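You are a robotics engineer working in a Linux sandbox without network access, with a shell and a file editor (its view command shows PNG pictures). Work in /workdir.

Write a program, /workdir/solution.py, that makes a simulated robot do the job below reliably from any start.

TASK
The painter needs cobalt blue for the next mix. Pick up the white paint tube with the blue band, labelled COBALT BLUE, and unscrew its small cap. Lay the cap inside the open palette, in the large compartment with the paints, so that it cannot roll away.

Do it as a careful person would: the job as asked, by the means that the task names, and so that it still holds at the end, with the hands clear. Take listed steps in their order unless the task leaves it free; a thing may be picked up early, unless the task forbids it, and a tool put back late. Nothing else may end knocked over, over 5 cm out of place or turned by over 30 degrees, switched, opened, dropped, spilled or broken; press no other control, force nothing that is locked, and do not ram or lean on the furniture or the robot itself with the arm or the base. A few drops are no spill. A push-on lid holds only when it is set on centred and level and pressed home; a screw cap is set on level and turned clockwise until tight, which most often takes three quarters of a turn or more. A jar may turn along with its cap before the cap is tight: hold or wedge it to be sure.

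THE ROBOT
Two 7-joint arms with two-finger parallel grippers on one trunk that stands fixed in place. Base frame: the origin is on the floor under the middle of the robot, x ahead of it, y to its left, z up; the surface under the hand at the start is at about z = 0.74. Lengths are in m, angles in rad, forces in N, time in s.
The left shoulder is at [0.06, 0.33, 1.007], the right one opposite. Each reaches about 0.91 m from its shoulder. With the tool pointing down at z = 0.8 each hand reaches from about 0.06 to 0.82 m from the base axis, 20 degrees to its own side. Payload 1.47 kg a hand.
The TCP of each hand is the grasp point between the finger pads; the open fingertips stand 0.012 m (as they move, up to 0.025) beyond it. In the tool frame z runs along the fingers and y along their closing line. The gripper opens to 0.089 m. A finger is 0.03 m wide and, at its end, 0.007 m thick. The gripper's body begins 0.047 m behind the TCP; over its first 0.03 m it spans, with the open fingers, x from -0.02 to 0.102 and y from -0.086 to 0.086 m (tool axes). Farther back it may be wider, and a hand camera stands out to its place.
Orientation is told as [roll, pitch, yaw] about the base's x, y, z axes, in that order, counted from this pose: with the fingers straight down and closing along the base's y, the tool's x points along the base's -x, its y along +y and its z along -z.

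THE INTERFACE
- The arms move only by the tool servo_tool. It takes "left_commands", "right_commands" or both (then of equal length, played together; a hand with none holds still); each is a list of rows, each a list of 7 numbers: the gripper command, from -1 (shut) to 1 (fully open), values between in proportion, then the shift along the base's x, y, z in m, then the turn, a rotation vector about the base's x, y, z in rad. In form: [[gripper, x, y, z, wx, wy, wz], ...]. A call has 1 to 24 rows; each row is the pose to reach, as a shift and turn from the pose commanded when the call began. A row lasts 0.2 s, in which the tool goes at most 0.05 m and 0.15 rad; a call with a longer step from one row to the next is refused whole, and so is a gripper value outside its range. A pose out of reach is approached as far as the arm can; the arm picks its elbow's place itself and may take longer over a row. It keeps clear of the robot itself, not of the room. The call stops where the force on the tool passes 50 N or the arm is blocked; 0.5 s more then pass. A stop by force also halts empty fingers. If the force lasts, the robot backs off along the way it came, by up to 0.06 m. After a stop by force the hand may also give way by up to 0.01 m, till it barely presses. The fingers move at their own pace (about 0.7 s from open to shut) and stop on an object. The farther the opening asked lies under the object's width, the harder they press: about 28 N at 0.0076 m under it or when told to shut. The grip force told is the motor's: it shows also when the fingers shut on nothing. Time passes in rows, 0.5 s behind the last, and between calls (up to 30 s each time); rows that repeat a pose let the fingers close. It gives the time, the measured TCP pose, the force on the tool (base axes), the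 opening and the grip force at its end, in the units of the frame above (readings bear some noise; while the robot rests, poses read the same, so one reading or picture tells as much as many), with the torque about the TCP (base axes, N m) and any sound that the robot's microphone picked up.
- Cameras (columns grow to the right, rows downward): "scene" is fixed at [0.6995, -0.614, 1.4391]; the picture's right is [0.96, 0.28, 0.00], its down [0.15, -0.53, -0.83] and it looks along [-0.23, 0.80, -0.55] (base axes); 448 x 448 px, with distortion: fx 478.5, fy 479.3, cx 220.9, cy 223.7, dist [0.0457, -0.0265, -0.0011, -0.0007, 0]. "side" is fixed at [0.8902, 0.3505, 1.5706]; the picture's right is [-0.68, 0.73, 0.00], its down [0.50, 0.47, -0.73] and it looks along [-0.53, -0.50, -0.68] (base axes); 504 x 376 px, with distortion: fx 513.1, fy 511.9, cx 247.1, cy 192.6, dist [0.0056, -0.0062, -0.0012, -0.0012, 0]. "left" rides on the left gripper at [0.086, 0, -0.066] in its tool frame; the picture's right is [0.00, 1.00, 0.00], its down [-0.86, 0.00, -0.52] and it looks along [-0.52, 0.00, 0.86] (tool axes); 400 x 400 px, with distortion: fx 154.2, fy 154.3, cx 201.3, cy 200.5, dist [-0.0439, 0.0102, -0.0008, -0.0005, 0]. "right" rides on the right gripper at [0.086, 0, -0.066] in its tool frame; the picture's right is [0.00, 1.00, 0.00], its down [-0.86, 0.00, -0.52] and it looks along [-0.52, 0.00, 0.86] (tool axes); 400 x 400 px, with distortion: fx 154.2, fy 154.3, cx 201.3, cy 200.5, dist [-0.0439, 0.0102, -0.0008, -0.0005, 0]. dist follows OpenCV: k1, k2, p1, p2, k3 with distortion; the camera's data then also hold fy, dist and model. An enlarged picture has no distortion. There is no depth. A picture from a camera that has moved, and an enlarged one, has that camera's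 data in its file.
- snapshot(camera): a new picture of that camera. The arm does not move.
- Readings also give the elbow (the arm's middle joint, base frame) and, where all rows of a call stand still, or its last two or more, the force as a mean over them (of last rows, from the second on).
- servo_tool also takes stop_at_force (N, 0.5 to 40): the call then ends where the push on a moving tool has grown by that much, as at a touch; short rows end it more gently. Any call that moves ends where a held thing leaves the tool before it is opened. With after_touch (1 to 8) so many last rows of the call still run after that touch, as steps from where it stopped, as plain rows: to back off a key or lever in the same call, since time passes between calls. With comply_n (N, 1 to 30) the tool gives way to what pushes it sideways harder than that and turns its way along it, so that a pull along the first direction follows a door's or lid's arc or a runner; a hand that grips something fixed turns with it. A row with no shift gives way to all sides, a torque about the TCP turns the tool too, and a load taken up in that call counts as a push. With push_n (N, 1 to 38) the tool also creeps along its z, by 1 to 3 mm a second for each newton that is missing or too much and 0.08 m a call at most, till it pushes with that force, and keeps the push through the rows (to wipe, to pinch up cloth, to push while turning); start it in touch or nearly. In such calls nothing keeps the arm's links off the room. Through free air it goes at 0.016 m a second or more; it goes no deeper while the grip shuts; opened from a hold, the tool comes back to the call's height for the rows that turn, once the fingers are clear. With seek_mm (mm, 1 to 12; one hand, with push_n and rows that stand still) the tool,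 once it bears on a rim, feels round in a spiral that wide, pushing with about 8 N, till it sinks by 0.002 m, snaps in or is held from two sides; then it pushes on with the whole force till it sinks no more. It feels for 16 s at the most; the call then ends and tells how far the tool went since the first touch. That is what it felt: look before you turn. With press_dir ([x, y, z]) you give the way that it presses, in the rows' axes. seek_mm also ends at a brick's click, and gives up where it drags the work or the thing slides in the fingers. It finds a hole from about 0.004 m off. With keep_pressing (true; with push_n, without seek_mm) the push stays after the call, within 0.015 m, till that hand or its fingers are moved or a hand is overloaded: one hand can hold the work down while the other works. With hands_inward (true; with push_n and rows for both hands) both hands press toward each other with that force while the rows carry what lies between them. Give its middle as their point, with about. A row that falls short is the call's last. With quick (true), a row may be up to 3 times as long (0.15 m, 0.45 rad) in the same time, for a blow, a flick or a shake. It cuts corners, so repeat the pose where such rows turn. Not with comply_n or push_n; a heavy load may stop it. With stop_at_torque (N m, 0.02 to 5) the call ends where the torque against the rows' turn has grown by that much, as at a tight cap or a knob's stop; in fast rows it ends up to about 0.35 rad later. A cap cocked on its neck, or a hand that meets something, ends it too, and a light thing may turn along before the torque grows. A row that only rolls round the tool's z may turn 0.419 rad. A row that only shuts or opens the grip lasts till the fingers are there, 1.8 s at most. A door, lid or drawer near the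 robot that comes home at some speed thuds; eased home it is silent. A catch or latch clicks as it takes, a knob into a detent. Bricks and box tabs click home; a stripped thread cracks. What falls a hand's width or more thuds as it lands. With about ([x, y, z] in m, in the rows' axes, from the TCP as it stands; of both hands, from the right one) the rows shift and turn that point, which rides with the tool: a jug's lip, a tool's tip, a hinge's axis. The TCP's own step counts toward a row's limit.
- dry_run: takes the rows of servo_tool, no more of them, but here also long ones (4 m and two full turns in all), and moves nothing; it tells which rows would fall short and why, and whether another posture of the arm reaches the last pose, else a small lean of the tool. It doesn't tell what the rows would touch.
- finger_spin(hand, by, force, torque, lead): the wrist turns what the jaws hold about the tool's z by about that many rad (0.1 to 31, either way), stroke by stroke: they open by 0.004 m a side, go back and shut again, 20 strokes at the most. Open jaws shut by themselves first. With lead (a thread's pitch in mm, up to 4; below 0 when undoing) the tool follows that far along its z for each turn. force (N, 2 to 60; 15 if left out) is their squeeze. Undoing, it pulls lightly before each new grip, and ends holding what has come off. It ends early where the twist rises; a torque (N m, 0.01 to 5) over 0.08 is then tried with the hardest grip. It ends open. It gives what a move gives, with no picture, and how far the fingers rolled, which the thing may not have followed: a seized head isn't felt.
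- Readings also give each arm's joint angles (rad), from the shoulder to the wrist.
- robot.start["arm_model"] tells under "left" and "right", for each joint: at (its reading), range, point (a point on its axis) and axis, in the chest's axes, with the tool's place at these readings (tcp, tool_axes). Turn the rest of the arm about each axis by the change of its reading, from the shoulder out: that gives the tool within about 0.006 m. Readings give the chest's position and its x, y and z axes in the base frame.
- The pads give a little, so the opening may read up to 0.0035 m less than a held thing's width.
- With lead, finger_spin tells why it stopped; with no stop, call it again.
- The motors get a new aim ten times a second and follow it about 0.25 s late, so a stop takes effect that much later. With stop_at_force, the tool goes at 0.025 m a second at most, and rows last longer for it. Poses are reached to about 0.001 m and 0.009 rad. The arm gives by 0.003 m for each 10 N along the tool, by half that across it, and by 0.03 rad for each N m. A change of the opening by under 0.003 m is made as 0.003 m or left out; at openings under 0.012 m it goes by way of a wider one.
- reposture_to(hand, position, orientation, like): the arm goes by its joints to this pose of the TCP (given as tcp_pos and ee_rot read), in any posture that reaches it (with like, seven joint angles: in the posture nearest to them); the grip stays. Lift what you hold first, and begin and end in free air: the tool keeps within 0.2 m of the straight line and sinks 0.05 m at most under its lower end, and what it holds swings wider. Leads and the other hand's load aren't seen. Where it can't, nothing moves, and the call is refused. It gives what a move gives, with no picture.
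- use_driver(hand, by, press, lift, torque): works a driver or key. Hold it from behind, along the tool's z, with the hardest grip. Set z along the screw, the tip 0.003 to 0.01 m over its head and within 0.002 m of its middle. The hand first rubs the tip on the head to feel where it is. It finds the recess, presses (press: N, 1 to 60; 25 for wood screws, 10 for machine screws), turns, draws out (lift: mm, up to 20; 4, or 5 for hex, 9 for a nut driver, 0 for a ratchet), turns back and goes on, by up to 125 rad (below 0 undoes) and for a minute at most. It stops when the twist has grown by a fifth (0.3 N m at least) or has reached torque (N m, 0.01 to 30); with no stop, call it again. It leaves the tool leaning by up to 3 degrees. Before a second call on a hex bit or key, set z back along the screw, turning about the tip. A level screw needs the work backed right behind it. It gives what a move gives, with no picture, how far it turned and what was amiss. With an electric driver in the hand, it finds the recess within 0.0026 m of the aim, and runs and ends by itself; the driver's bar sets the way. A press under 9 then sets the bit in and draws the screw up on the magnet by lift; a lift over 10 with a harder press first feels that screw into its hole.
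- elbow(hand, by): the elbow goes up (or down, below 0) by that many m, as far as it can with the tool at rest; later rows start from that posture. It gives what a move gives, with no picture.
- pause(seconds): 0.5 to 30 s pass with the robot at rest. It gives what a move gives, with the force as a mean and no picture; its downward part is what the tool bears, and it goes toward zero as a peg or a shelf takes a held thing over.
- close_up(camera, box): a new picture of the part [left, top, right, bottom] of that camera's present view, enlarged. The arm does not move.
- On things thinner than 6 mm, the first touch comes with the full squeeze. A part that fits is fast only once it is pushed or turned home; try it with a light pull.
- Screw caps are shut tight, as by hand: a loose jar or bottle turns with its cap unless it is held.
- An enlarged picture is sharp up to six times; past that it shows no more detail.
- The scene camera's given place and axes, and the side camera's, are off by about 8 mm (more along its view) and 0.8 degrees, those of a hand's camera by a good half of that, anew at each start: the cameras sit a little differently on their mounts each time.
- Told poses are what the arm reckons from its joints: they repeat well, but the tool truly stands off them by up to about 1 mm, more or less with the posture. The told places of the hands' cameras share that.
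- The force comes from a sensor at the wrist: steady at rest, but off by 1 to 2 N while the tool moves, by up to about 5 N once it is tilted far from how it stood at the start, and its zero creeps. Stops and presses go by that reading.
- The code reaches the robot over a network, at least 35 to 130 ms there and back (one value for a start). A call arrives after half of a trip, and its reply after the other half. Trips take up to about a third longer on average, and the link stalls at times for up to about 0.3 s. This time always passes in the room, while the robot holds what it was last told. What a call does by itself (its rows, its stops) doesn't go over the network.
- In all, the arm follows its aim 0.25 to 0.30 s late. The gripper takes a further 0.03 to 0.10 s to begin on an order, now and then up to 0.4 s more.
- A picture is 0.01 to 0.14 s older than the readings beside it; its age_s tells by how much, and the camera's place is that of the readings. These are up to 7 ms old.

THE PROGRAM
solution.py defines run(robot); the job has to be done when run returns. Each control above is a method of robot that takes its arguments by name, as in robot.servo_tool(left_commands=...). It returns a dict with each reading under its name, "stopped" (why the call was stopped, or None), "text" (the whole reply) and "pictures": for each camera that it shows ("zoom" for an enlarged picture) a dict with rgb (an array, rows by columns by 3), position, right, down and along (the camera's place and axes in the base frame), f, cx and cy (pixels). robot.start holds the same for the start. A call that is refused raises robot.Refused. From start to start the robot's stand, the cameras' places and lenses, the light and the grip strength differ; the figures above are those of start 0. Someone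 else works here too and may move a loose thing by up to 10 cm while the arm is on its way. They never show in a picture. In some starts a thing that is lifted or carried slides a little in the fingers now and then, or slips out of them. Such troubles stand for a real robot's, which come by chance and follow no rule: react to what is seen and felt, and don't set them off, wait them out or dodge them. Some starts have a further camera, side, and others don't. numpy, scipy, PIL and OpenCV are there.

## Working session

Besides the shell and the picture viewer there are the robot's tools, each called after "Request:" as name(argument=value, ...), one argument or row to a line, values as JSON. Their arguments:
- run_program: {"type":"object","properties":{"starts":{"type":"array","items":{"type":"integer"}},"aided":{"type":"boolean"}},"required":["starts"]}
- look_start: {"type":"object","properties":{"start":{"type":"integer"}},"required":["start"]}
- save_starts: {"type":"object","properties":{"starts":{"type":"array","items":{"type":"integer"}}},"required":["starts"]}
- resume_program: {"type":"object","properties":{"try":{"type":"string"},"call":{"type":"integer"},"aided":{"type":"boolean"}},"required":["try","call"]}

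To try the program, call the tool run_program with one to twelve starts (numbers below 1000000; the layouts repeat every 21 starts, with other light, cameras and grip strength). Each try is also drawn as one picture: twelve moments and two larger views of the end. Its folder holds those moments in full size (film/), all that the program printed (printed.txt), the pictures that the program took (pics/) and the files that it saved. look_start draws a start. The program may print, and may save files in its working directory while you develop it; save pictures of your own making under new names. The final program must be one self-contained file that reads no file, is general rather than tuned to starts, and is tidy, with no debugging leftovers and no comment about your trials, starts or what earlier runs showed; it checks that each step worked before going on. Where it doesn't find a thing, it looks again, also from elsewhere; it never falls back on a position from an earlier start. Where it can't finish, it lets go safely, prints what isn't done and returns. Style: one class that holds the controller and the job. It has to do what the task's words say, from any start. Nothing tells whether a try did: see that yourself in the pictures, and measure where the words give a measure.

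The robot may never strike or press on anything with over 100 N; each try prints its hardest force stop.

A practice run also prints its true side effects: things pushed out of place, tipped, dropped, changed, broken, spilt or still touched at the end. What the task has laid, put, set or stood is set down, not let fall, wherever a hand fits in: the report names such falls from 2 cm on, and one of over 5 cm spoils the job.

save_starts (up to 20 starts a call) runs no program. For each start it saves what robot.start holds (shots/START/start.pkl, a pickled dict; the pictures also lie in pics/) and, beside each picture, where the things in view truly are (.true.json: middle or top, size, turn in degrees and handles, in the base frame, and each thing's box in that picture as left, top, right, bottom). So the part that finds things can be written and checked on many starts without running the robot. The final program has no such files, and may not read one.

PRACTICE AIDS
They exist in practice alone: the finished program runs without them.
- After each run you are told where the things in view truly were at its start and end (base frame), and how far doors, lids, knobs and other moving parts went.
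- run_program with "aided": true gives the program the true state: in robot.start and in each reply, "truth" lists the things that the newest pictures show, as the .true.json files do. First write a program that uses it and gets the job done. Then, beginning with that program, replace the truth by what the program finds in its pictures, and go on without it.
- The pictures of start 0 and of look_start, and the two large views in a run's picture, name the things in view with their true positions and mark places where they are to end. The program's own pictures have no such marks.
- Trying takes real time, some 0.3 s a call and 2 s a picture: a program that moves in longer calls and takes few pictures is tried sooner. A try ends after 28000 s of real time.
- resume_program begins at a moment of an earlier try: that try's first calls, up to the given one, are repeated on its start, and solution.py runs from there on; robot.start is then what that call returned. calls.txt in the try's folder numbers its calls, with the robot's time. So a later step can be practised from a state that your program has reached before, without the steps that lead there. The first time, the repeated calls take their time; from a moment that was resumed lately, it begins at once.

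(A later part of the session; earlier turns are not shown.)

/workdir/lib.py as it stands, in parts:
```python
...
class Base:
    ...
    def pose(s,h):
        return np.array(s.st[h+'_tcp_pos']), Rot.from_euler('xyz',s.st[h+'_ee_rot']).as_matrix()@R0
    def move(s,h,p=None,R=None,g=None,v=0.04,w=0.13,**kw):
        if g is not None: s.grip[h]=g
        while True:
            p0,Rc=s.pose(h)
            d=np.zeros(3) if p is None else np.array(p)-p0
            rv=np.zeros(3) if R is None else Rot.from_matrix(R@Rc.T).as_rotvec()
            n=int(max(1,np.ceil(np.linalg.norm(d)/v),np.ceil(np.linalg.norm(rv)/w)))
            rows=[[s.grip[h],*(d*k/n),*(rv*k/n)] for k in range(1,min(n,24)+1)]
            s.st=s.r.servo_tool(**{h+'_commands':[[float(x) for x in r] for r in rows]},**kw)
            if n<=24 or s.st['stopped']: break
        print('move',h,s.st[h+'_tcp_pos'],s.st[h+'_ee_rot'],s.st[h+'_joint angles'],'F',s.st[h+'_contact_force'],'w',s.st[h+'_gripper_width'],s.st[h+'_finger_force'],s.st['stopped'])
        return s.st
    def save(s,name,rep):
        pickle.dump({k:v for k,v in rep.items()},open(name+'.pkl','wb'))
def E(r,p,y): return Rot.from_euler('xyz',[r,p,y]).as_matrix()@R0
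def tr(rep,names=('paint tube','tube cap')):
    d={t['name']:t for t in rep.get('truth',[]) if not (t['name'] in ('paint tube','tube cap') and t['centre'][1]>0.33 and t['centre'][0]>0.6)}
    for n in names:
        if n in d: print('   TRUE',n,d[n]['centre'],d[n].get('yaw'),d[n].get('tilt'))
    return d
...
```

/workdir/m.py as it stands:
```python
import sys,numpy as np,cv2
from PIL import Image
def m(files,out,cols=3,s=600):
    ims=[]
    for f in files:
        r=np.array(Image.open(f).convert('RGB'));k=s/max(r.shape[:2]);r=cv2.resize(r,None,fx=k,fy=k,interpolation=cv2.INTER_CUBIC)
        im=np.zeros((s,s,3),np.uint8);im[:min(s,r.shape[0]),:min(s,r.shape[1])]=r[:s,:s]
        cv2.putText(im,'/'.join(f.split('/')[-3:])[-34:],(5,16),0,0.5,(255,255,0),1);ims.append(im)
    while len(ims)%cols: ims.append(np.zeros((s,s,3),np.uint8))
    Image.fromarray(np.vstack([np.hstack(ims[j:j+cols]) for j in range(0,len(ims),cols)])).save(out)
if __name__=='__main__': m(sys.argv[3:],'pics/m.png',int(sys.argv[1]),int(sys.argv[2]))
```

Request:
resume_program(
  try="006_start0",
  call=61,
  aided=true,
)

```text
start 0: the program ran to its end; ended at 292 s after 45 calls; force stops 0; side effects: tube cobalt is still touched; tube cobalt/cap is still touched; picture: runs/007_start0/film.png
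truly, at the start (base frame, m): paint tube middle [0.48, 0.004, 0.748], turned -180.0 degrees; tube cap middle [0.48, 0.059, 0.756], turned -180.0 degrees
truly, at the end (base frame, m): paint tube middle [0.448, -0.012, 0.748], turned 177.0 degrees; tube cap middle [0.451, 0.216, 0.945], turned -180.0 degrees; fan stippler brush middle [0.705, 0.185, 0.744], turned -8.0 degrees; lower paint drawer middle [0.785, -0.091, 0.769], slid to 0.0 (shut 0.0, open 0.155); paint tube middle [0.686, 0.384, 0.748], turned 98.0 degrees; upper paint drawer middle [0.785, -0.091, 0.835], slid to 0.0 (shut 0.0, open 0.155); water mister middle [0.62, 0.54, 0.852], turned -90.0 degrees; tube cap middle [0.74, 0.392, 0.756], turned 98.0 degrees; test board middle [0.805, -0.087, 0.89], turned -175.0 degrees; paint chest middle [0.817, -0.088, 0.814], turned -175.0 degrees; palette middle [0.812, -0.121, 0.909], turned -175.0 degrees
truly, parts that move: upper paint drawer slides from 0 (shut) to 155 (open) mm: 0 at the start, 0 to 0 on the way, 0 at the end; lower paint drawer slides from 0 (shut) to 155 (open) mm: 0 at the start, 0 to 0 on the way, 0 at the end
, 0.0131, 0.7673] [0.003, -0.005, 1.576] [1.677, 0.838, -1.059, 1.981, 0.953, 0.93, 1.67] F [0.0, 0.3, 0.2] w 0.0346 0.1 None
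ASK 0.024
move right [0.4479, 0.0131, 0.7675] [0.003, -0.005, 1.576] [1.677, 0.838, -1.059, 1.981, 0.953, 0.93, 1.67] F [-0.1, 0.3, 0.3] w 0.0281 10.2 None
   after 0.0281 9.8
   TRUE paint tube [0.448, -0.012, 0.748] 178.0 82
   TRUE tube cap [0.451, 0.216, 0.945] -180.0 45
move right [0.448, 0.0131, 0.7675] [0.003, -0.005, 1.576] [1.677, 0.838, -1.059, 1.981, 0.953, 0.93, 1.67] F [0.0, 0.3, 0.3] w 0.0338 0.1 None
ASK 0.023
move right [0.448, 0.013, 0.7677] [0.003, -0.005, 1.576] [1.676, 0.838, -1.061, 1.981, 0.951, 0.93, 1.67] F [-0.8, -0.1, 2.8] w 0.0277 13.0 None
   after 0.0277 12.7
   TRUE paint tube [0.448, -0.012, 0.748] 178.0 82
   TRUE tube cap [0.451, 0.216, 0.945] -180.0 45
move right [0.4479, 0.0131, 0.767] [0.003, -0.003, 1.576] [1.676, 0.84, -1.059, 1.981, 0.953, 0.93, 1.672] F [-0.2, 0.2, 0.0] w 0.0335 0.0 None
ASK 0.022
move right [0.4479, 0.0131, 0.7673] [0.003, -0.003, 1.576] [1.677, 0.84, -1.059, 1.981, 0.951, 0.93, 1.672] F [-0.1, 0.3, 0.1] w 0.0274 16.2 None
   after 0.0274 15.9
   TRUE paint tube [0.448, -0.012, 0.748] 177.0 82
   TRUE tube cap [0.451, 0.216, 0.945] -180.0 45
move right [0.448, 0.0131, 0.7672] [0.003, -0.003, 1.576] [1.677, 0.84, -1.059, 1.981, 0.951, 0.93, 1.672] F [-0.2, 0.1, 0.0] w 0.0338 0.0 None
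ASK 0.021
move right [0.448, 0.0131, 0.7675] [0.003, -0.003, 1.576] [1.677, 0.84, -1.059, 1.981, 0.951, 0.93, 1.672] F [-0.5, 0.1, 0.4] w 0.0274 16.3 None
   after 0.0274 16.2
   TRUE paint tube [0.448, -0.012, 0.748] 177.0 82
   TRUE tube cap [0.451, 0.216, 0.945] -180.0 45
move right [0.448, 0.0131, 0.7675] [0.003, -0.003, 1.576] [1.677, 0.84, -1.059, 1.981, 0.951, 0.93, 1.672] F [-0.1, 0.2, 0.0] w 0.0338 0.0 None
ASK 0.02
move right [0.4481, 0.0131, 0.7677] [0.003, -0.003, 1.576] [1.676, 0.84, -1.059, 1.981, 0.951, 0.93, 1.672] F [-0.2, 0.1, 1.8] w 0.0274 17.7 None
   after 0.0274 17.5
   TRUE paint tube [0.448, -0.012, 0.748] 177.0 82
   TRUE tube cap [0.451, 0.216, 0.945] -180.0 45
move right [0.4479, 0.013, 0.7671] [0.003, -0.003, 1.576] [1.677, 0.84, -1.059, 1.981, 0.951, 0.93, 1.674] F [-0.2, 0.3, 0.1] w 0.0338 0.1 None
ASK 0.026
move right [0.4479, 0.013, 0.7674] [0.003, -0.003, 1.576] [1.677, 0.84, -1.059, 1.981, 0.949, 0.93, 1.674] F [-0.2, 0.3, 0.0] w 0.0284 7.1 None
   after 0.0284 6.6
   TRUE paint tube [0.448, -0.012, 0.748] 177.0 82
   TRUE tube cap [0.451, 0.216, 0.945] -180.0 45
```

```bash
cd /workdir; grep -v TRUE runs/007_start0/printed.txt | sed 's/move right.* F/F/'; python3 m.py 4 400 $(ls runs/007_start0/pics/*zoom.png )
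```

```text
move left [0.4494, 0.2273, 0.9558] [-0.784, 0.024, 0.019] [2.053, 0.237, -2.244, 2.347, 0.976, 1.354, 2.513] F [0.0, 0.2, 0.0] w 0.0173 27.3 None
F [-0.1, 0.2, -0.1] w 0.058 0.0 None
F [0.0, 0.6, 0.1] w 0.058 0.1 None
F [0.0, 0.5, 0.1] w 0.0338 0.1 None
ASK 0.028
F [0.0, 0.3, 0.4] w 0.0266 20.0 stopped in row 1 (right hand): the held thing left the tool; the commanded pose is now the measured one
   after 0.0266 20.9
F [0.0, 0.5, 0.0] w 0.0346 0.0 None
ASK 0.027
F [-0.1, 0.4, 0.4] w 0.0288 4.7 None
   after 0.0288 4.9
F [0.0, 0.4, 0.1] w 0.0338 0.0 None
ASK 0.026
F [0.1, 0.4, 0.2] w 0.0284 6.5 None
   after 0.0284 6.3
F [-0.1, 0.4, 0.3] w 0.0335 0.1 None
ASK 0.025
F [0.0, 0.2, 0.7] w 0.0281 7.7 None
   after 0.0284 7.2
F [0.0, 0.3, 0.2] w 0.0346 0.1 None
ASK 0.024
F [-0.1, 0.3, 0.3] w 0.0281 10.2 None
   after 0.0281 9.8
F [0.0, 0.3, 0.3] w 0.0338 0.1 None
ASK 0.023
F [-0.8, -0.1, 2.8] w 0.0277 13.0 None
   after 0.0277 12.7
F [-0.2, 0.2, 0.0] w 0.0335 0.0 None
ASK 0.022
F [-0.1, 0.3, 0.1] w 0.0274 16.2 None
   after 0.0274 15.9
F [-0.2, 0.1, 0.0] w 0.0338 0.0 None
ASK 0.021
F [-0.5, 0.1, 0.4] w 0.0274 16.3 None
   after 0.0274 16.2
F [-0.1, 0.2, 0.0] w 0.0338 0.0 None
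ASK 0.02
F [-0.2, 0.1, 1.8] w 0.0274 17.7 None
   after 0.0274 17.5
F [-0.2, 0.3, 0.1] w 0.0338 0.1 None
ASK 0.026
F [-0.2, 0.3, 0.0] w 0.0284 7.1 None
   after 0.0284 6.6
```

View /workdir/pics/m.png

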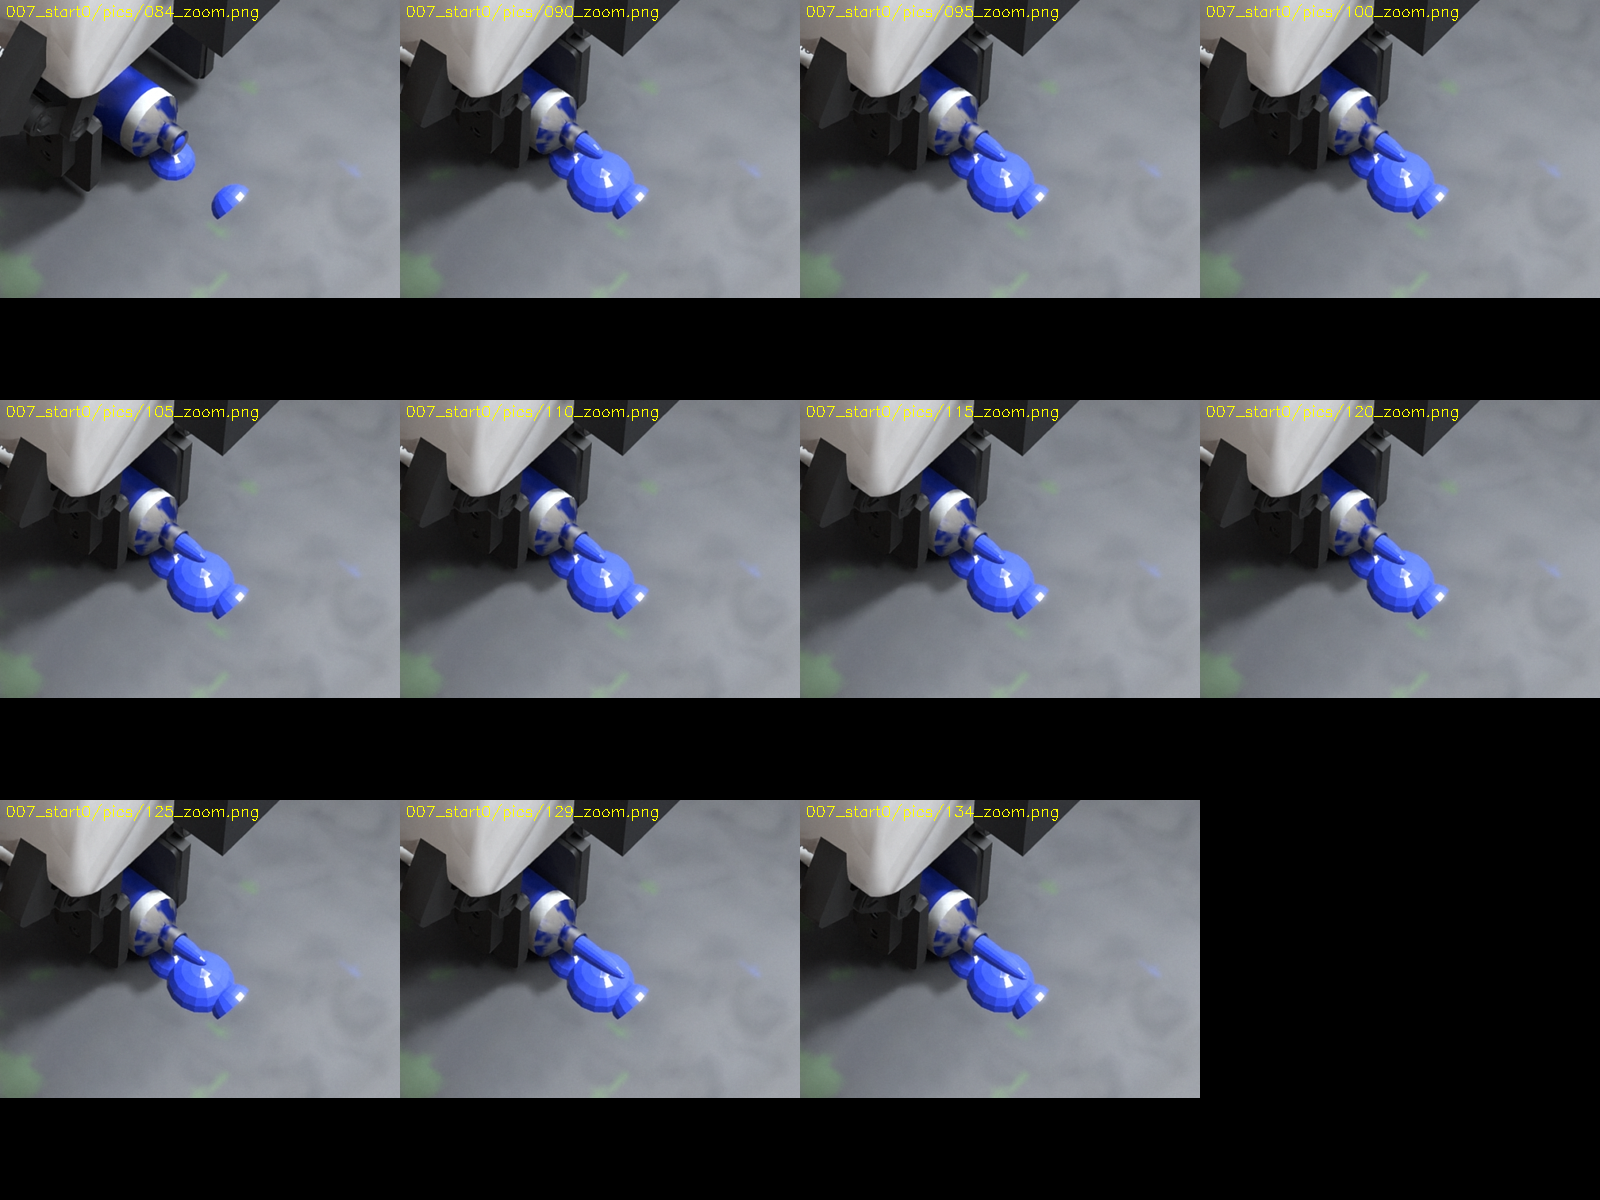

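```bash
cd /workdir; cat > body.py <<'E'
def G(w): return 2*w/0.089-1
def RX(a): return Rot.from_euler('x',np.radians(a)).as_matrix()
def lean(p,deg):
    az=np.arctan2(p[1]-0.33,p[0]-0.06)
    return Rot.from_euler('z',az).as_matrix()@Rot.from_euler('y',-np.radians(deg)).as_matrix()@E(0,0,np.pi)
def run(robot):
    b=Base(robot)
    def shot(name,cam,box=None):
        r=robot.snapshot(camera=cam) if box is None else robot.close_up(camera=cam,box=box)
        pickle.dump(dict(pic=list(r['pictures'].values())[0],truth=r.get('truth'),st={k:v for k,v in b.st.items() if k not in('pictures','truth')}),open(name+'.pkl','wb'))
        print('SHOT',name); return tr(r,('paint tube','tube cap','palette'))
    T=tr(robot.start); c=np.array(T['paint tube']['centre'])
    b.move('left',g=G(0.04)); b.move('right',g=G(0.04))
    shot('fl40','left',[130,170,270,310]);shot('fr40','right',[130,170,270,310])
    b.move('right',[0.36,-0.25,1.1])
    b.move('left',[0.45,0.15,1.15],E(0,0,-1.9),w=0.14)
    p=[0.62,0.12,1.15]; b.move('left',p,lean(p,40),w=0.14); shot('pal1','left')
    p=[0.66,-0.06,1.12]; b.move('left',p,lean(p,40)); T=shot('pal2','left'); shot('pal2z','left',[80,30,320,270])
    pal=np.array(T['palette']['centre'])
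    b.move('left',[0.44,0.28,1.05],RX(-40)@E(0,0,np.pi))
    b.move('right',[c[0],c[1]+0.025,0.95],E(0,0,-2.4),w=0.14)
    b.move('right',[c[0],c[1]+0.025,0.87],E(0,0,np.pi/2),w=0.14,g=G(0.058))
    T=shot('tube1','right',[110,90,290,270]); 
    for i in range(3):
        c=np.array(T['paint tube']['centre']); yaw=np.radians(T['paint tube']['yaw']-90); u=np.array([np.cos(yaw),np.sin(yaw),0])
        g=c+0.028*u
        b.move('right',[g[0],g[1],0.81],E(0,0,yaw))
        T=shot('tube2','right',[110,90,290,270])
        if np.linalg.norm(c-T['paint tube']['centre'])<0.003: break
    b.move('right',[g[0],g[1],0.767],E(0,0,yaw),stop_at_force=6)
    shot('tube3','right',[100,95,300,295])
    b.move('right',g=G(0.034)); b.move('right',g=G(0.0235))
    shot('tube4','right',[100,95,300,295])
    b.move('right',[g[0],g[1],0.80],v=0.02)
    b.move('right',[0.44,0.0,0.845],RX(42)@E(0,0,np.pi/2),v=0.02,w=0.1)
    T=shot('held','right',[100,95,300,295])
    def capax(T):
        t=T['tube cap']; yaw=np.radians(T['paint tube']['yaw']-90); ti=np.radians(T['paint tube']['tilt'])
        return np.array(t['centre']),np.array([np.cos(yaw)*np.sin(ti),np.sin(yaw)*np.sin(ti),np.cos(ti)])
    ax=RX(50)@[0,1,0]; p,R=b.pose('right'); cap=p+R@[-0.028,0,0.012]
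    RL=RX(-40)@E(0,0,np.pi)
    b.move('left',cap+ax*0.07+[0.03,0,0],RL,g=G(0.04))
    T=shot('cap1','left',[110,110,290,290]); cap,ax=capax(T)
    RL=Rot.align_vectors([-ax],[RL[:,2]])[0].as_matrix()@RL
    b.move('left',cap+ax*0.04,RL)
    T=shot('cap2','left',[110,110,290,290]); cap,ax=capax(T)
    b.move('left',cap+ax*0.019,RL,stop_at_force=4)
    T=shot('cap3','left',[110,130,290,310])
    for i in range(4):
        b.st=r=robot.finger_spin(hand='left',by=-6.28,force=15,torque=0.6,lead=-2.0)
        print('SPIN',{k:v for k,v in r.items() if k not in ('text','truth','pictures','chest position','chest axes','left_elbow','right_elbow')})
        shot('spin%d'%i,'left',[110,130,290,310])
        if r['stopped']: break
    b.grip['left']=-1
    p,R=b.pose('left')
    b.move('left',p-R[:,2]*0.04,v=0.01)
    shot('off','left',[110,110,290,290]); shot('offr','right',[100,95,300,295])
    p,R=b.pose('left')
    b.move('left',p+[0,0.13,0])
    b.move('right',[g[0],g[1],0.79],E(0,0,yaw),v=0.02,w=0.1)
    shot('down','right',[100,95,300,295])
    b.move('right',[g[0],g[1],0.764],E(0,0,yaw),v=0.003,stop_at_force=3)
    b.move('right',g=G(0.055))
    b.move('right',[g[0],g[1],0.87]); shot('laid','right',[110,90,290,270])
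    b.move('right',[0.36,-0.28,1.0])
    j7=b.st['left_joint angles'][6]; p,R=b.pose('left')
    b.move('left',p,R@Rot.from_euler('z',j7*0.9).as_matrix(),w=0.3)
    spot=pal+[-0.015,0.05,0]
    p=[spot[0]-0.2,spot[1]+0.12,0.98]; b.move('left',p,lean(spot,35)); shot('carry','left')
    p=[spot[0],spot[1],0.97]; b.move('left',p,lean(spot,35)); shot('over','left')
    p=[spot[0],spot[1],0.90]; b.move('left',p,lean(spot,35),v=0.004,stop_at_force=3); shot('touch','left',[110,130,290,310])
    b.move('left',g=G(0.035)); shot('open','left',[110,130,290,310])
    p=[spot[0]-0.03,spot[1]+0.02,1.0]; b.move('left',p,v=0.02); shot('end','left'); shot('endz','left',[80,60,320,300])
E
cat lib.py body.py > solution.py
```

```text
(no output)
```

Request:
run_program(
  starts=[0,1,2],
  aided=true,
)

```text
start 0: the program crashed; ended at 9 s after 11 calls; force stops 0; side effects: none; picture: runs/008_start0/film.png
truly, at the start (base frame, m): paint tube middle [0.48, 0.004, 0.748], turned -180.0 degrees; tube cap middle [0.48, 0.059, 0.756], turned -180.0 degrees
truly, at the end (base frame, m): paint tube middle [0.48, 0.004, 0.748], turned -180.0 degrees; tube cap middle [0.48, 0.059, 0.756], turned -180.0 degrees
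   TRUE paint tube [0.48, 0.004, 0.748] -180.0 82
   TRUE tube cap [0.48, 0.059, 0.756] -180.0 82
move left [0.3502, 0.1754, 1.1406] [0.002, -0.002, -0.004] [0.942, -0.501, -0.312, 1.983, -0.15, 1.637, -2.487] F [0.0, 0.1, 0.1] w 0.0403 0.1 None
move right [0.3494, -0.1765, 1.1799] [0.0, 0.0, 0.0] [1.166, -0.499, -0.443, 1.833, -0.211, 1.763, -2.412] F [0.0, 0.0, 0.0] w 0.04 0.1 None
SHOT fl40
   TRUE paint tube [0.48, 0.004, 0.748] -180.0 82
   TRUE tube cap [0.48, 0.059, 0.756] -180.0 82
SHOT fr40
   TRUE paint tube [0.48, 0.004, 0.748] -180.0 82
   TRUE tube cap [0.48, 0.059, 0.756] -180.0 82
move right [0.3595, -0.2504, 1.0996] [0.002, 0.002, 0.0] [1.073, -0.695, -0.532, 2.155, -0.33, 1.607, -2.505] F [-0.1, 0.0, -0.1] w 0.04 0.1 None
move left [0.4274, 0.1551, 1.1471] [0.0, 0.002, -1.47] [2.967, -1.496, -0.422, 1.569, -1.395, 2.716, -3.056] F [-0.2, -0.2, 0.1] w 0.0403 0.1 None
move left [0.4275, 0.1559, 1.1478] [-0.002, 0.0, -1.47] [2.964, -1.494, -0.421, 1.567, -1.391, 2.716, -3.056] F [-0.1, 0.2, 0.0] w 0.0403 0.1 None
SHOT pal1
   TRUE paint tube [0.48, 0.004, 0.748] -180.0 82
   TRUE tube cap [0.48, 0.059, 0.756] -180.0 82
move left [0.4275, 0.1559, 1.1478] [-0.002, 0.0, -1.47] [2.964, -1.494, -0.421, 1.567, -1.391, 2.716, -3.056] F [0.2, 0.1, 0.0] w 0.0403 0.3 None
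SHOT pal2
   TRUE paint tube [0.48, 0.004, 0.748] -180.0 82
   TRUE tube cap [0.48, 0.059, 0.756] -180.0 82
SHOT pal2z
   TRUE paint tube [0.48, 0.004, 0.748] -180.0 82
   TRUE tube cap [0.48, 0.059, 0.756] -180.0 82
Traceback (most recent call last):
  File "solution.py", line 49, in run
    pal=np.array(T['palette']['centre'])
                 ~^^^^^^^^^^^
KeyError: 'palette'

start 1: the program crashed; ended at 10 s after 11 calls; force stops 0; side effects: none; picture: runs/008_start1/film.png
truly, at the start (base frame, m): paint tube middle [0.43, 0.055, 0.748], turned -180.0 degrees
truly, at the end (base frame, m): paint tube middle [0.43, 0.055, 0.748], turned -180.0 degrees; tube cap middle [0.43, 0.109, 0.756], turned -180.0 degrees; rigger brush middle [0.761, -0.206, 0.914], turned 5.0 degrees
   TRUE paint tube [0.43, 0.055, 0.748] -180.0 82
move left [0.3365, 0.2013, 1.2011] [0.002, 0.0, 0.0] [1.199, -0.557, -0.454, 1.792, -0.244, 1.854, -2.405] F [0.2, 0.0, 0.0] w 0.0396 0.0 None
move right [0.3745, -0.115, 1.162] [-0.002, 0.0, 0.0] [0.908, -0.288, -0.243, 1.765, -0.07, 1.658, -2.473] F [0.0, 0.0, 0.0] w 0.0396 0.0 None
SHOT fl40
   TRUE paint tube [0.43, 0.055, 0.748] -180.0 82
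SHOT fr40
   TRUE paint tube [0.43, 0.055, 0.748] -180.0 82
move right [0.3598, -0.2502, 1.0993] [0.0, 0.0, 0.0] [0.792, -0.614, -0.365, 2.168, -0.206, 1.559, -2.648] F [0.1, -0.3, 0.0] w 0.0396 0.0 None
move left [0.4248, 0.1616, 1.1606] [-0.002, 0.0, -1.464] [2.943, -1.45, -0.426, 1.532, -1.363, 2.709, -3.061] F [0.6, 0.7, 0.3] w 0.0396 0.1 None
move left [0.4239, 0.1622, 1.1615] [0.0, 0.0, -1.464] [2.941, -1.447, -0.426, 1.532, -1.36, 2.709, -3.058] F [0.9, 0.1, 0.4] w 0.0396 0.0 None
SHOT pal1
   TRUE paint tube [0.43, 0.055, 0.748] -180.0 82
   TRUE tube cap [0.43, 0.109, 0.756] -180.0 82
move left [0.4239, 0.1622, 1.1614] [0.0, -0.002, -1.464] [2.941, -1.449, -0.426, 1.532, -1.36, 2.709, -3.058] F [0.9, 0.2, 0.4] w 0.0396 0.0 None
SHOT pal2
   TRUE paint tube [0.43, 0.055, 0.748] -180.0 82
   TRUE tube cap [0.43, 0.109, 0.756] -180.0 82
SHOT pal2z
   TRUE paint tube [0.43, 0.055, 0.748] -180.0 82
   TRUE tube cap [0.43, 0.109, 0.756] -180.0 82
Traceback (most recent call last):
  File "solution.py", line 49, in run
    pal=np.array(T['palette']['centre'])
                 ~^^^^^^^^^^^
KeyError: 'palette'

start 2: the program crashed; ended at 11 s after 11 calls; force stops 0; side effects: none; picture: runs/008_start2/film.png
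truly, at the start (base frame, m): paint tube middle [0.43, 0.004, 0.748], turned -180.0 degrees; tube cap middle [0.43, 0.059, 0.756], turned -180.0 degrees
truly, at the end (base frame, m): paint tube middle [0.43, 0.004, 0.748], turned -180.0 degrees; tube cap middle [0.43, 0.059, 0.756], turned -180.0 degrees; rigger brush middle [0.761, -0.257, 0.914], turned 5.0 degrees
   TRUE paint tube [0.43, 0.004, 0.748] -180.0 82
   TRUE tube cap [0.43, 0.059, 0.756] -180.0 82
move left [0.3558, 0.1639, 1.1243] [0.0, 0.0, 0.0] [1.091, -0.503, -0.412, 2.014, -0.194, 1.593, -2.421] F [0.0, 0.0, 0.1] w 0.04 0.0 None
move right [0.3582, -0.1586, 1.1433] [0.002, 0.0, -0.002] [1.206, -0.492, -0.48, 1.932, -0.22, 1.651, -2.381] F [0.0, 0.1, 0.1] w 0.04 0.0 None
SHOT fl40
   TRUE paint tube [0.43, 0.004, 0.748] -180.0 82
   TRUE tube cap [0.43, 0.059, 0.756] -180.0 82
SHOT fr40
   TRUE paint tube [0.43, 0.004, 0.748] -180.0 82
   TRUE tube cap [0.43, 0.059, 0.756] -180.0 82
move right [0.3596, -0.2505, 1.0994] [0.003, 0.0, -0.002] [1.098, -0.705, -0.546, 2.155, -0.342, 1.611, -2.491] F [0.3, -0.1, 0.1] w 0.04 0.0 None
move left [0.4278, 0.1543, 1.1447] [0.0, -0.005, -1.468] [2.946, -1.497, -0.438, 1.58, -1.381, 2.691, -3.06] F [-0.2, -0.1, 0.0] w 0.04 0.0 None
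move left [0.4288, 0.1535, 1.1439] [0.0, -0.005, -1.468] [2.946, -1.499, -0.44, 1.58, -1.384, 2.69, -3.061] F [-0.2, 0.0, -0.1] w 0.04 0.1 None
SHOT pal1
   TRUE paint tube [0.43, 0.004, 0.748] -180.0 82
   TRUE tube cap [0.43, 0.059, 0.756] -180.0 82
move left [0.4289, 0.1536, 1.1439] [0.0, -0.005, -1.468] [2.946, -1.499, -0.44, 1.581, -1.384, 2.69, -3.061] F [-0.1, 0.1, 0.0] w 0.04 0.0 None
SHOT pal2
   TRUE paint tube [0.43, 0.004, 0.748] -180.0 82
   TRUE tube cap [0.43, 0.059, 0.756] -180.0 82
SHOT pal2z
   TRUE paint tube [0.43, 0.004, 0.748] -180.0 82
   TRUE tube cap [0.43, 0.059, 0.756] -180.0 82
Traceback (most recent call last):
  File "solution.py", line 49, in run
    pal=np.array(T['palette']['centre'])
                 ~^^^^^^^^^^^
KeyError: 'palette'
```

```bash
cd /workdir; ls runs; cat runs/008_start0/printed.txt
```

```text
003_start0
004_start0
005_start0
006_start0
007_start0
008_start0
008_start1
008_start2
   TRUE paint tube [0.48, 0.004, 0.748] -180.0 82
   TRUE tube cap [0.48, 0.059, 0.756] -180.0 82
move left [0.3502, 0.1754, 1.1406] [0.002, -0.002, -0.004] [0.942, -0.501, -0.312, 1.983, -0.15, 1.637, -2.487] F [0.0, 0.1, 0.1] w 0.0403 0.1 None
move right [0.3494, -0.1765, 1.1799] [0.0, 0.0, 0.0] [1.166, -0.499, -0.443, 1.833, -0.211, 1.763, -2.412] F [0.0, 0.0, 0.0] w 0.04 0.1 None
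SHOT fl40
   TRUE paint tube [0.48, 0.004, 0.748] -180.0 82
   TRUE tube cap [0.48, 0.059, 0.756] -180.0 82
SHOT fr40
   TRUE paint tube [0.48, 0.004, 0.748] -180.0 82
   TRUE tube cap [0.48, 0.059, 0.756] -180.0 82
move right [0.3595, -0.2504, 1.0996] [0.002, 0.002, 0.0] [1.073, -0.695, -0.532, 2.155, -0.33, 1.607, -2.505] F [-0.1, 0.0, -0.1] w 0.04 0.1 None
move left [0.4274, 0.1551, 1.1471] [0.0, 0.002, -1.47] [2.967, -1.496, -0.422, 1.569, -1.395, 2.716, -3.056] F [-0.2, -0.2, 0.1] w 0.0403 0.1 None
move left [0.4275, 0.1559, 1.1478] [-0.002, 0.0, -1.47] [2.964, -1.494, -0.421, 1.567, -1.391, 2.716, -3.056] F [-0.1, 0.2, 0.0] w 0.0403 0.1 None
SHOT pal1
   TRUE paint tube [0.48, 0.004, 0.748] -180.0 82
   TRUE tube cap [0.48, 0.059, 0.756] -180.0 82
move left [0.4275, 0.1559, 1.1478] [-0.002, 0.0, -1.47] [2.964, -1.494, -0.421, 1.567, -1.391, 2.716, -3.056] F [0.2, 0.1, 0.0] w 0.0403 0.3 None
SHOT pal2
   TRUE paint tube [0.48, 0.004, 0.748] -180.0 82
   TRUE tube cap [0.48, 0.059, 0.756] -180.0 82
SHOT pal2z
   TRUE paint tube [0.48, 0.004, 0.748] -180.0 82
   TRUE tube cap [0.48, 0.059, 0.756] -180.0 82
Traceback (most recent call last):
  File "solution.py", line 49, in run
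    pal=np.array(T['palette']['centre'])
                 ~^^^^^^^^^^^
KeyError: 'palette'
```

```bash
cd /workdir; python3 - <<'E'
s=open('lib.py').read()
a=s.index("    def move("); b=s.index("        print('move'")
s=s[:a]+'''    def move(s,h,p=None,R=None,g=None,v=0.04,w=0.13,**kw):
        if g is not None: s.grip[h]=g
        w=min(w,0.13)
        p0,Rc=s.pose(h)
        p=p0 if p is None else np.array(p,float); R=Rc if R is None else R
        sw=Rot.align_vectors([R[:,2]],[Rc[:,2]])[0]
        tw=Rot.from_matrix((sw.as_matrix()@Rc).T@R).as_rotvec()[2]
        j7=s.st[h+'_joint angles'][6]*(1 if h=='right' else -1)
        if abs(tw)>0.3: tw=(j7+tw+np.pi)%(2*np.pi)-np.pi-j7
        n=int(max(1,np.ceil(np.linalg.norm(p-p0)/v),np.ceil(np.hypot(sw.magnitude(),tw)/w)))
        W=[(p0+(p-p0)*k/n,Rot.from_rotvec(sw.as_rotvec()*k/n).as_matrix()@Rc@Rot.from_euler('z',tw*k/n).as_matrix()) for k in range(1,n+1)]
        for i in range(0,n,23):
            p1,R1=s.pose(h)
            rows=[[float(x) for x in (s.grip[h],*(q-p1),*Rot.from_matrix(Q@R1.T).as_rotvec())] for q,Q in W[i:i+23]]
            s.st=s.r.servo_tool(**{h+'_commands':rows},**kw)
            if s.st.get('heard'): print('HEARD',s.st['heard'])
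            if s.st['stopped']: break
'''+s[b:]
open('lib.py','w').write(s)
s=open('body.py').read()
s=s.replace("    b.move('left',[0.45,0.15,1.15],E(0,0,-1.9),w=0.14)\n","").replace("    b.move('right',[c[0],c[1]+0.025,0.95],E(0,0,-2.4),w=0.14)\n","")
open('body.py','w').write(s)
E
cat lib.py body.py > solution.py
```

```text
(no output)
```

Request:
run_program(
  starts=[0],
  aided=true,
)

```text
start 0: the program ran to its end; ended at 125 s after 57 calls; force stops 0; side effects: none; picture: runs/009_start0/film.png
truly, at the start (base frame, m): paint tube middle [0.48, 0.004, 0.748], turned -180.0 degrees; tube cap middle [0.48, 0.059, 0.756], turned -180.0 degrees
truly, at the end (base frame, m): paint tube middle [0.468, -0.009, 0.748], turned 0.0 degrees; tube cap middle [0.809, -0.077, 0.903], turned -29.0 degrees; test board middle [0.805, -0.087, 0.89], turned -175.0 degrees; palette middle [0.812, -0.121, 0.909], turned -175.0 degrees; upper paint drawer middle [0.785, -0.091, 0.835], slid to 0.0 (shut 0.0, open 0.155); paint chest middle [0.817, -0.088, 0.814], turned -175.0 degrees; round brush middle [0.822, -0.246, 0.901], turned 5.0 degrees; rigger brush middle [0.811, -0.257, 0.914], turned 5.0 degrees; palette lid middle [0.992, -0.106, 1.005], turned to 109.0 degrees (shut 0.0, open 109.0); lower paint drawer middle [0.785, -0.091, 0.769], slid to 0.0 (shut 0.0, open 0.155); detail brush middle [0.819, -0.266, 0.901], turned 5.0 degrees; fan stippler brush middle [0.705, 0.185, 0.744], turned -8.0 degrees; water bucket middle [0.881, -0.416, 0.833], turned -175.0 degrees
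truly, parts that move: upper paint drawer slides from 0 (shut) to 155 (open) mm: 0 at the start, 0 to 0 on the way, 0 at the end; palette lid turns from 0 (shut) to 109 (open) degrees: 109 at the start, 109 to 109 on the way, 109 at the end; lower paint drawer slides from 0 (shut) to 155 (open) mm: 0 at the start, 0 to 0 on the way, 0 at the end
.573] [0.866, 0.517, -0.169, 1.885, 0.117, 0.747, 2.203] F [0.0, 0.3, 0.1] w 0.0547 0.0 None
move right [0.4794, 0.0312, 0.8698] [-0.004, 0.002, 1.573] [0.881, 0.382, -0.188, 1.838, 0.082, 0.927, 2.225] F [0.1, 0.4, -0.3] w 0.0547 0.1 None
SHOT laid
   TRUE paint tube [0.468, -0.009, 0.748] 0.0 83
   TRUE tube cap [0.44, 0.193, 0.895] 178.0 40
   TRUE palette [0.812, -0.121, 0.909] -175.0 0
move right [0.3613, -0.2788, 1.0006] [-0.004, 0.002, 1.573] [0.634, -0.648, -0.372, 2.473, -0.234, 1.285, 1.967] F [0.0, 0.4, -0.2] w 0.0547 0.0 None
move left [0.4391, 0.2051, 0.9084] [0.524, -0.464, -2.478] [0.237, -0.141, -0.232, 2.473, 0.817, 0.983, 0.265] F [0.2, 0.1, -0.1] w 0.0176 28.0 None
move left [0.5967, 0.0483, 0.9799] [-0.002, 0.611, 2.643] [0.487, 0.117, -0.003, 2.128, 0.028, 0.286, -0.04] F [-0.1, 0.0, -0.1] w 0.0173 28.2 None
SHOT carry
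   TRUE paint tube [0.468, -0.009, 0.748] 0.0 82
   TRUE tube cap [0.603, 0.045, 0.969] -30.0 35
   TRUE palette [0.812, -0.121, 0.909] -175.0 0
move left [0.7968, -0.0709, 0.9698] [0.0, 0.609, 2.646] [0.499, 1.117, -0.003, 0.56, 0.002, 0.855, 0.002] F [0.5, 0.0, -0.4] w 0.0173 28.2 None
SHOT over
   TRUE paint tube [0.468, -0.009, 0.748] 0.0 82
   TRUE tube cap [0.803, -0.074, 0.958] -30.0 35
   TRUE palette [0.812, -0.121, 0.909] -175.0 0
move left [0.7975, -0.0705, 0.9263] [0.0, 0.611, 2.646] [0.497, 1.096, 0.0, 0.724, 0.0, 0.712, 0.002] F [-0.1, 0.0, 0.5] w 0.0173 27.9 stopped in row 14 (left hand): the force on the tool changed by as much as was asked; the commanded pose now lies on the row's line, as far along as the tool got
SHOT touch
   TRUE paint tube [0.468, -0.009, 0.748] 0.0 82
   TRUE tube cap [0.804, -0.074, 0.915] -30.0 35
   TRUE palette [0.812, -0.121, 0.909] -175.0 0
move left [0.7975, -0.0705, 0.9261] [0.0, 0.609, 2.646] [0.497, 1.096, -0.002, 0.724, 0.0, 0.712, 0.002] F [-0.2, 0.0, -0.2] w 0.0353 0.2 None
SHOT open
   TRUE paint tube [0.468, -0.009, 0.748] 0.0 82
   TRUE tube cap [0.809, -0.077, 0.903] -29.0 0
   TRUE palette [0.812, -0.121, 0.909] -175.0 0
move left [0.7666, -0.0514, 1.0004] [0.0, 0.611, 2.644] [0.492, 0.81, 0.003, 1.018, 0.0, 0.703, -0.002] F [0.0, -0.1, -0.1] w 0.0353 0.1 None
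SHOT end
   TRUE paint tube [0.468, -0.009, 0.748] 0.0 82
   TRUE tube cap [0.809, -0.077, 0.903] -29.0 0
   TRUE palette [0.812, -0.121, 0.909] -175.0 0
SHOT endz
   TRUE paint tube [0.468, -0.009, 0.748] 0.0 82
   TRUE tube cap [0.809, -0.077, 0.903] -29.0 0
   TRUE palette [0.812, -0.121, 0.909] -175.0 0
```

```bash
cd /workdir; grep -v 'TRUE palette' runs/009_start0/printed.txt | head -75 | grep -v 'TRUE paint' | cut -c1-700
```

```text
   TRUE tube cap [0.48, 0.059, 0.756] -180.0 82
move left [0.3502, 0.1754, 1.1406] [0.002, -0.002, -0.004] [0.942, -0.501, -0.312, 1.983, -0.15, 1.637, -2.487] F [0.0, 0.1, 0.0] w 0.0403 0.1 None
move right [0.3494, -0.1765, 1.1799] [0.0, 0.0, 0.0] [1.166, -0.499, -0.443, 1.833, -0.211, 1.763, -2.412] F [0.0, 0.0, 0.1] w 0.04 0.1 None
SHOT fl40
   TRUE tube cap [0.48, 0.059, 0.756] -180.0 82
SHOT fr40
   TRUE tube cap [0.48, 0.059, 0.756] -180.0 82
move right [0.3595, -0.2504, 1.0996] [0.002, 0.002, 0.0] [1.073, -0.695, -0.532, 2.155, -0.33, 1.607, -2.505] F [-0.1, 0.0, -0.1] w 0.04 0.1 None
move left [0.6198, 0.1206, 1.1502] [0.0, 0.703, 2.787] [0.473, -0.08, -0.112, 1.913, -0.021, 0.606, 0.019] F [0.1, 0.0, 0.1] w 0.0403 0.1 None
SHOT pal1
   TRUE tube cap [0.48, 0.059, 0.756] -180.0 82
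move left [0.6609, -0.0595, 1.1199] [-0.002, 0.697, 2.562] [0.565, 0.344, 0.01, 1.461, -0.003, 0.641, -0.003] F [-0.2, 0.0, 0.1] w 0.0403 0.0 None
SHOT pal2
   TRUE tube cap [0.48, 0.059, 0.756] -180.0 82
SHOT pal2z
   TRUE tube cap [0.48, 0.059, 0.756] -180.0 82
move left [0.4394, 0.2788, 1.0494] [0.698, -0.002, -3.142] [0.18, -0.295, -0.387, 2.201, 0.585, 1.398, -0.34] F [0.2, 0.3, -0.2] w 0.0403 0.1 None
move right [0.481, 0.0287, 0.8707] [0.0, 0.003, 1.571] [0.897, 0.386, -0.213, 1.833, 0.094, 0.935, 2.215] F [-0.2, 0.2, -0.1] w 0.058 0.1 None
SHOT tube1
   TRUE tube cap [0.48, 0.059, 0.756] -180.0 82
move right [0.4795, 0.032, 0.8099] [-0.005, -0.006, 1.573] [0.885, 0.48, -0.192, 1.885, 0.127, 0.782, 2.194] F [0.0, 0.7, 0.1] w 0.058 0.0 None
SHOT tube2
   TRUE tube cap [0.48, 0.059, 0.756] -180.0 82
move right [0.4795, 0.0316, 0.7667] [0.004, 0.005, 1.573] [0.878, 0.569, -0.178, 1.883, 0.143, 0.709, 2.185] F [-0.1, 0.4, -0.2] w 0.058 0.0 None
SHOT tube3
   TRUE tube cap [0.48, 0.059, 0.756] -180.0 82
move right [0.4793, 0.0316, 0.7666] [0.004, 0.005, 1.573] [0.878, 0.569, -0.178, 1.883, 0.143, 0.707, 2.185] F [-0.1, 0.4, -0.2] w 0.0338 0.1 None
move right [0.4793, 0.0315, 0.7668] [0.004, 0.005, 1.573] [0.878, 0.569, -0.18, 1.883, 0.143, 0.709, 2.187] F [-0.2, 0.4, -0.1] w 0.0277 10.6 None
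SHOT tube4
   TRUE tube cap [0.48, 0.059, 0.756] -180.0 82
move right [0.4804, 0.032, 0.7993] [0.004, 0.007, 1.573] [0.885, 0.51, -0.19, 1.871, 0.127, 0.78, 2.196] F [-0.3, 0.1, -1.4] w 0.0277 10.7 None
move right [0.44, -0.0002, 0.8458] [-0.002, -0.737, 1.567] [0.396, 0.183, 0.162, 2.33, 1.29, 0.604, 1.026] F [-0.1, 0.1, -0.9] w 0.0277 11.0 None
SHOT held
   TRUE tube cap [0.44, 0.028, 0.856] 180.0 40
move left [0.4703, 0.0737, 0.9089] [0.698, -0.004, 3.142] [0.428, 0.026, -0.091, 2.313, 0.984, 0.82, -0.37] F [0.1, 0.5, 0.0] w 0.0403 0.2 None
SHOT cap1
   TRUE tube cap [0.44, 0.028, 0.856] 180.0 40
move left [0.4402, 0.0543, 0.8874] [0.697, 0.005, 3.14] [0.471, 0.005, -0.044, 2.407, 1.08, 0.721, -0.419] F [0.1, 0.5, 0.0] w 0.0403 0.0 None
SHOT cap2
   TRUE tube cap [0.44, 0.028, 0.856] 180.0 40
move left [0.4396, 0.0395, 0.8701] [0.7, -0.004, 3.14] [0.487, 0.066, -0.021, 2.386, 1.14, 0.689, -0.452] F [-0.1, 0.1, -0.2] w 0.0403 0.0 None
SHOT cap3
   TRUE tube cap [0.44, 0.028, 0.856] 180.0 40
SPIN {'stopped': None, 't': 64.3, 'left_tcp_pos': [0.44, 0.0436, 0.8713], 'left_ee_rot': [-0.686, 0.0, 0.007], 'left_contact_force': [0.0, 0.5, 0.0], 'left_mean force': [-0.1, 0.52, -0.13], 'left_ft_torque': [-0.06, 0.01, 0.01], 'left_gripper_width': 0.0277, 'left_finger_force': 0.1, 'left_joint angles': [0.454, 0.056, 0.01, 2.395, 1.121, 0.677, 2.707], 'right_tcp_pos': [0.4388, 0.0014, 0.8468], 'right_ee_rot': [0.0, -0.735, 1.565], 'right_contact_force': [0.1, 0.1, -0.9], 'right_mean force': [0.09, -0.09, -0.88], 'right_ft_torque': [-0.01, 0.01, 0.01], 'right_gripper_width': 0.0248, 'right_finger_force': 4.4, 'right_joint angles': [0.4, 0.18, 0.164, 2.33, 1.286, 0.602, 1.035], 'fingers roll
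SHOT spin0
   TRUE tube cap [0.44, 0.032, 0.857] 178.0 40
SPIN {'stopped': 'it has come off its thread and is still held', 't': 95.0, 'left_tcp_pos': [0.4387, 0.049, 0.8777], 'left_ee_rot': [-0.684, 0.002, 0.002], 'left_contact_force': [-0.2, 0.3, -0.2], 'left_ft_torque': [-0.04, -0.02, 0.03], 'left_gripper_width': 0.0176, 'left_finger_force': 27.7, 'left_joint angles': [0.374, 0.031, 0.075, 2.402, 1.089, 0.695, 2.726], 'right_tcp_pos': [0.4387, 0.0024, 0.8476], 'right_ee_rot': [0.0, -0.735, 1.565], 'right_contact_force': [0.2, 0.0, -0.8], 'right_ft_torque': [-0.02, 0.03, 0.01], 'right_gripper_width': 0.0248, 'right_finger_force': 3.9, 'right_joint angles': [0.401, 0.178, 0.166, 2.33, 1.285, 0.6, 1.038], 'fingers rolled': -6.283, 'strokes': 3}
SHOT spin1
   TRUE tube cap [0.439, 0.037, 0.863] 178.0 40
move left [0.4387, 0.0749, 0.9085] [-0.684, 0.002, 0.002] [0.332, -0.07, 0.038, 2.421, 0.991, 0.784, 2.787] F [0.1, 0.3, -0.5] w 0.0176 28.2 None
SHOT off
   TRUE tube cap [0.439, 0.063, 0.894] 178.0 40
SHOT offr
   TRUE tube cap [0.439, 0.063, 0.894] 178.0 40
move left [0.4392, 0.2046, 0.9087] [-0.684, 0.002, 0.002] [0.148, -0.138, -0.145, 2.468, 0.826, 0.995, 2.616] F [0.1, 0.0, -0.1] w 0.0176 27.6 None
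move right [0.4804, 0.0318, 0.7915] [-0.005, 0.002, 1.573] [0.867, 0.517, -0.169, 1.885, 0.117, 0.747, 2.203] F [-0.1, 0.7, 1.7] w 0.023 0.3 stopped in row 8 (right hand): the held thing left the tool; the commanded pose is now the measured one
SHOT down
```

```bash
cd /workdir; grep -A2 'SHOT spin\|SHOT off\|SHOT down' runs/009_start0/printed.txt; cat > v.py <<'E'
import sys,pickle,numpy as np,cv2
from PIL import Image
def mont(ims,out='pics/m.png',cols=4,s=450,names=None):
    o=[]
    for i,r in enumerate(ims):
        if r.ndim==2: r=np.dstack([r]*3)
        r=np.ascontiguousarray(np.clip(r,0,255).astype(np.uint8))
        k=s/max(r.shape[:2]);r=cv2.resize(r,None,fx=k,fy=k,interpolation=cv2.INTER_CUBIC)
        im=np.zeros((s,s,3),np.uint8);im[:min(s,r.shape[0]),:min(s,r.shape[1])]=r[:s,:s]
        if names: cv2.putText(im,str(names[i])[-40:],(5,16),0,0.5,(255,255,0),1)
        o.append(im)
    while len(o)%cols: o.append(np.zeros((s,s,3),np.uint8))
    Image.fromarray(np.vstack([np.hstack(o[j:j+cols]) for j in range(0,len(o),cols)])).save(out)
def L(f): return pickle.load(open(f,'rb'))
if __name__=='__main__':
    f=sys.argv[3:]; mont([L(x)['pic']['rgb'] for x in f],cols=int(sys.argv[1]),s=int(sys.argv[2]),names=f)
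E
python3 v.py 4 430 runs/009_start0/{fl40,fr40,pal1,pal2z,cap1,cap2,spin0,off,offr,over,touch,endz}.pkl; cat runs/009_start0/calls.txt | sed -n 20,40p
```

```text
SHOT spin0
   TRUE paint tube [0.439, -0.004, 0.814] -38.0 40
   TRUE tube cap [0.44, 0.032, 0.857] 178.0 40
--
SHOT spin1
   TRUE paint tube [0.439, -0.003, 0.814] -39.0 39
   TRUE tube cap [0.439, 0.037, 0.863] 178.0 40
--
SHOT off
   TRUE paint tube [0.439, -0.003, 0.814] -39.0 39
   TRUE tube cap [0.439, 0.063, 0.894] 178.0 40
--
SHOT offr
   TRUE paint tube [0.439, -0.003, 0.814] -39.0 39
   TRUE tube cap [0.439, 0.063, 0.894] 178.0 40
--
SHOT down
   TRUE paint tube [0.468, -0.009, 0.748] 0.0 83
   TRUE tube cap [0.44, 0.193, 0.895] 178.0 40
20 31.3 s servo_tool
21 31.4 s close_up
22 32.5 s servo_tool
23 34.8 s servo_tool
24 34.9 s close_up
25 37.0 s servo_tool
26 37.1 s close_up
27 38.2 s servo_tool
28 38.3 s close_up
29 39.9 s servo_tool
30 40.0 s close_up
31 64.3 s finger_spin
32 64.4 s close_up
33 95.0 s finger_spin
34 95.1 s close_up
35 96.6 s servo_tool
36 96.7 s close_up
37 96.8 s close_up
38 98.5 s servo_tool
39 100.8 s servo_tool
40 100.9 s close_up
```

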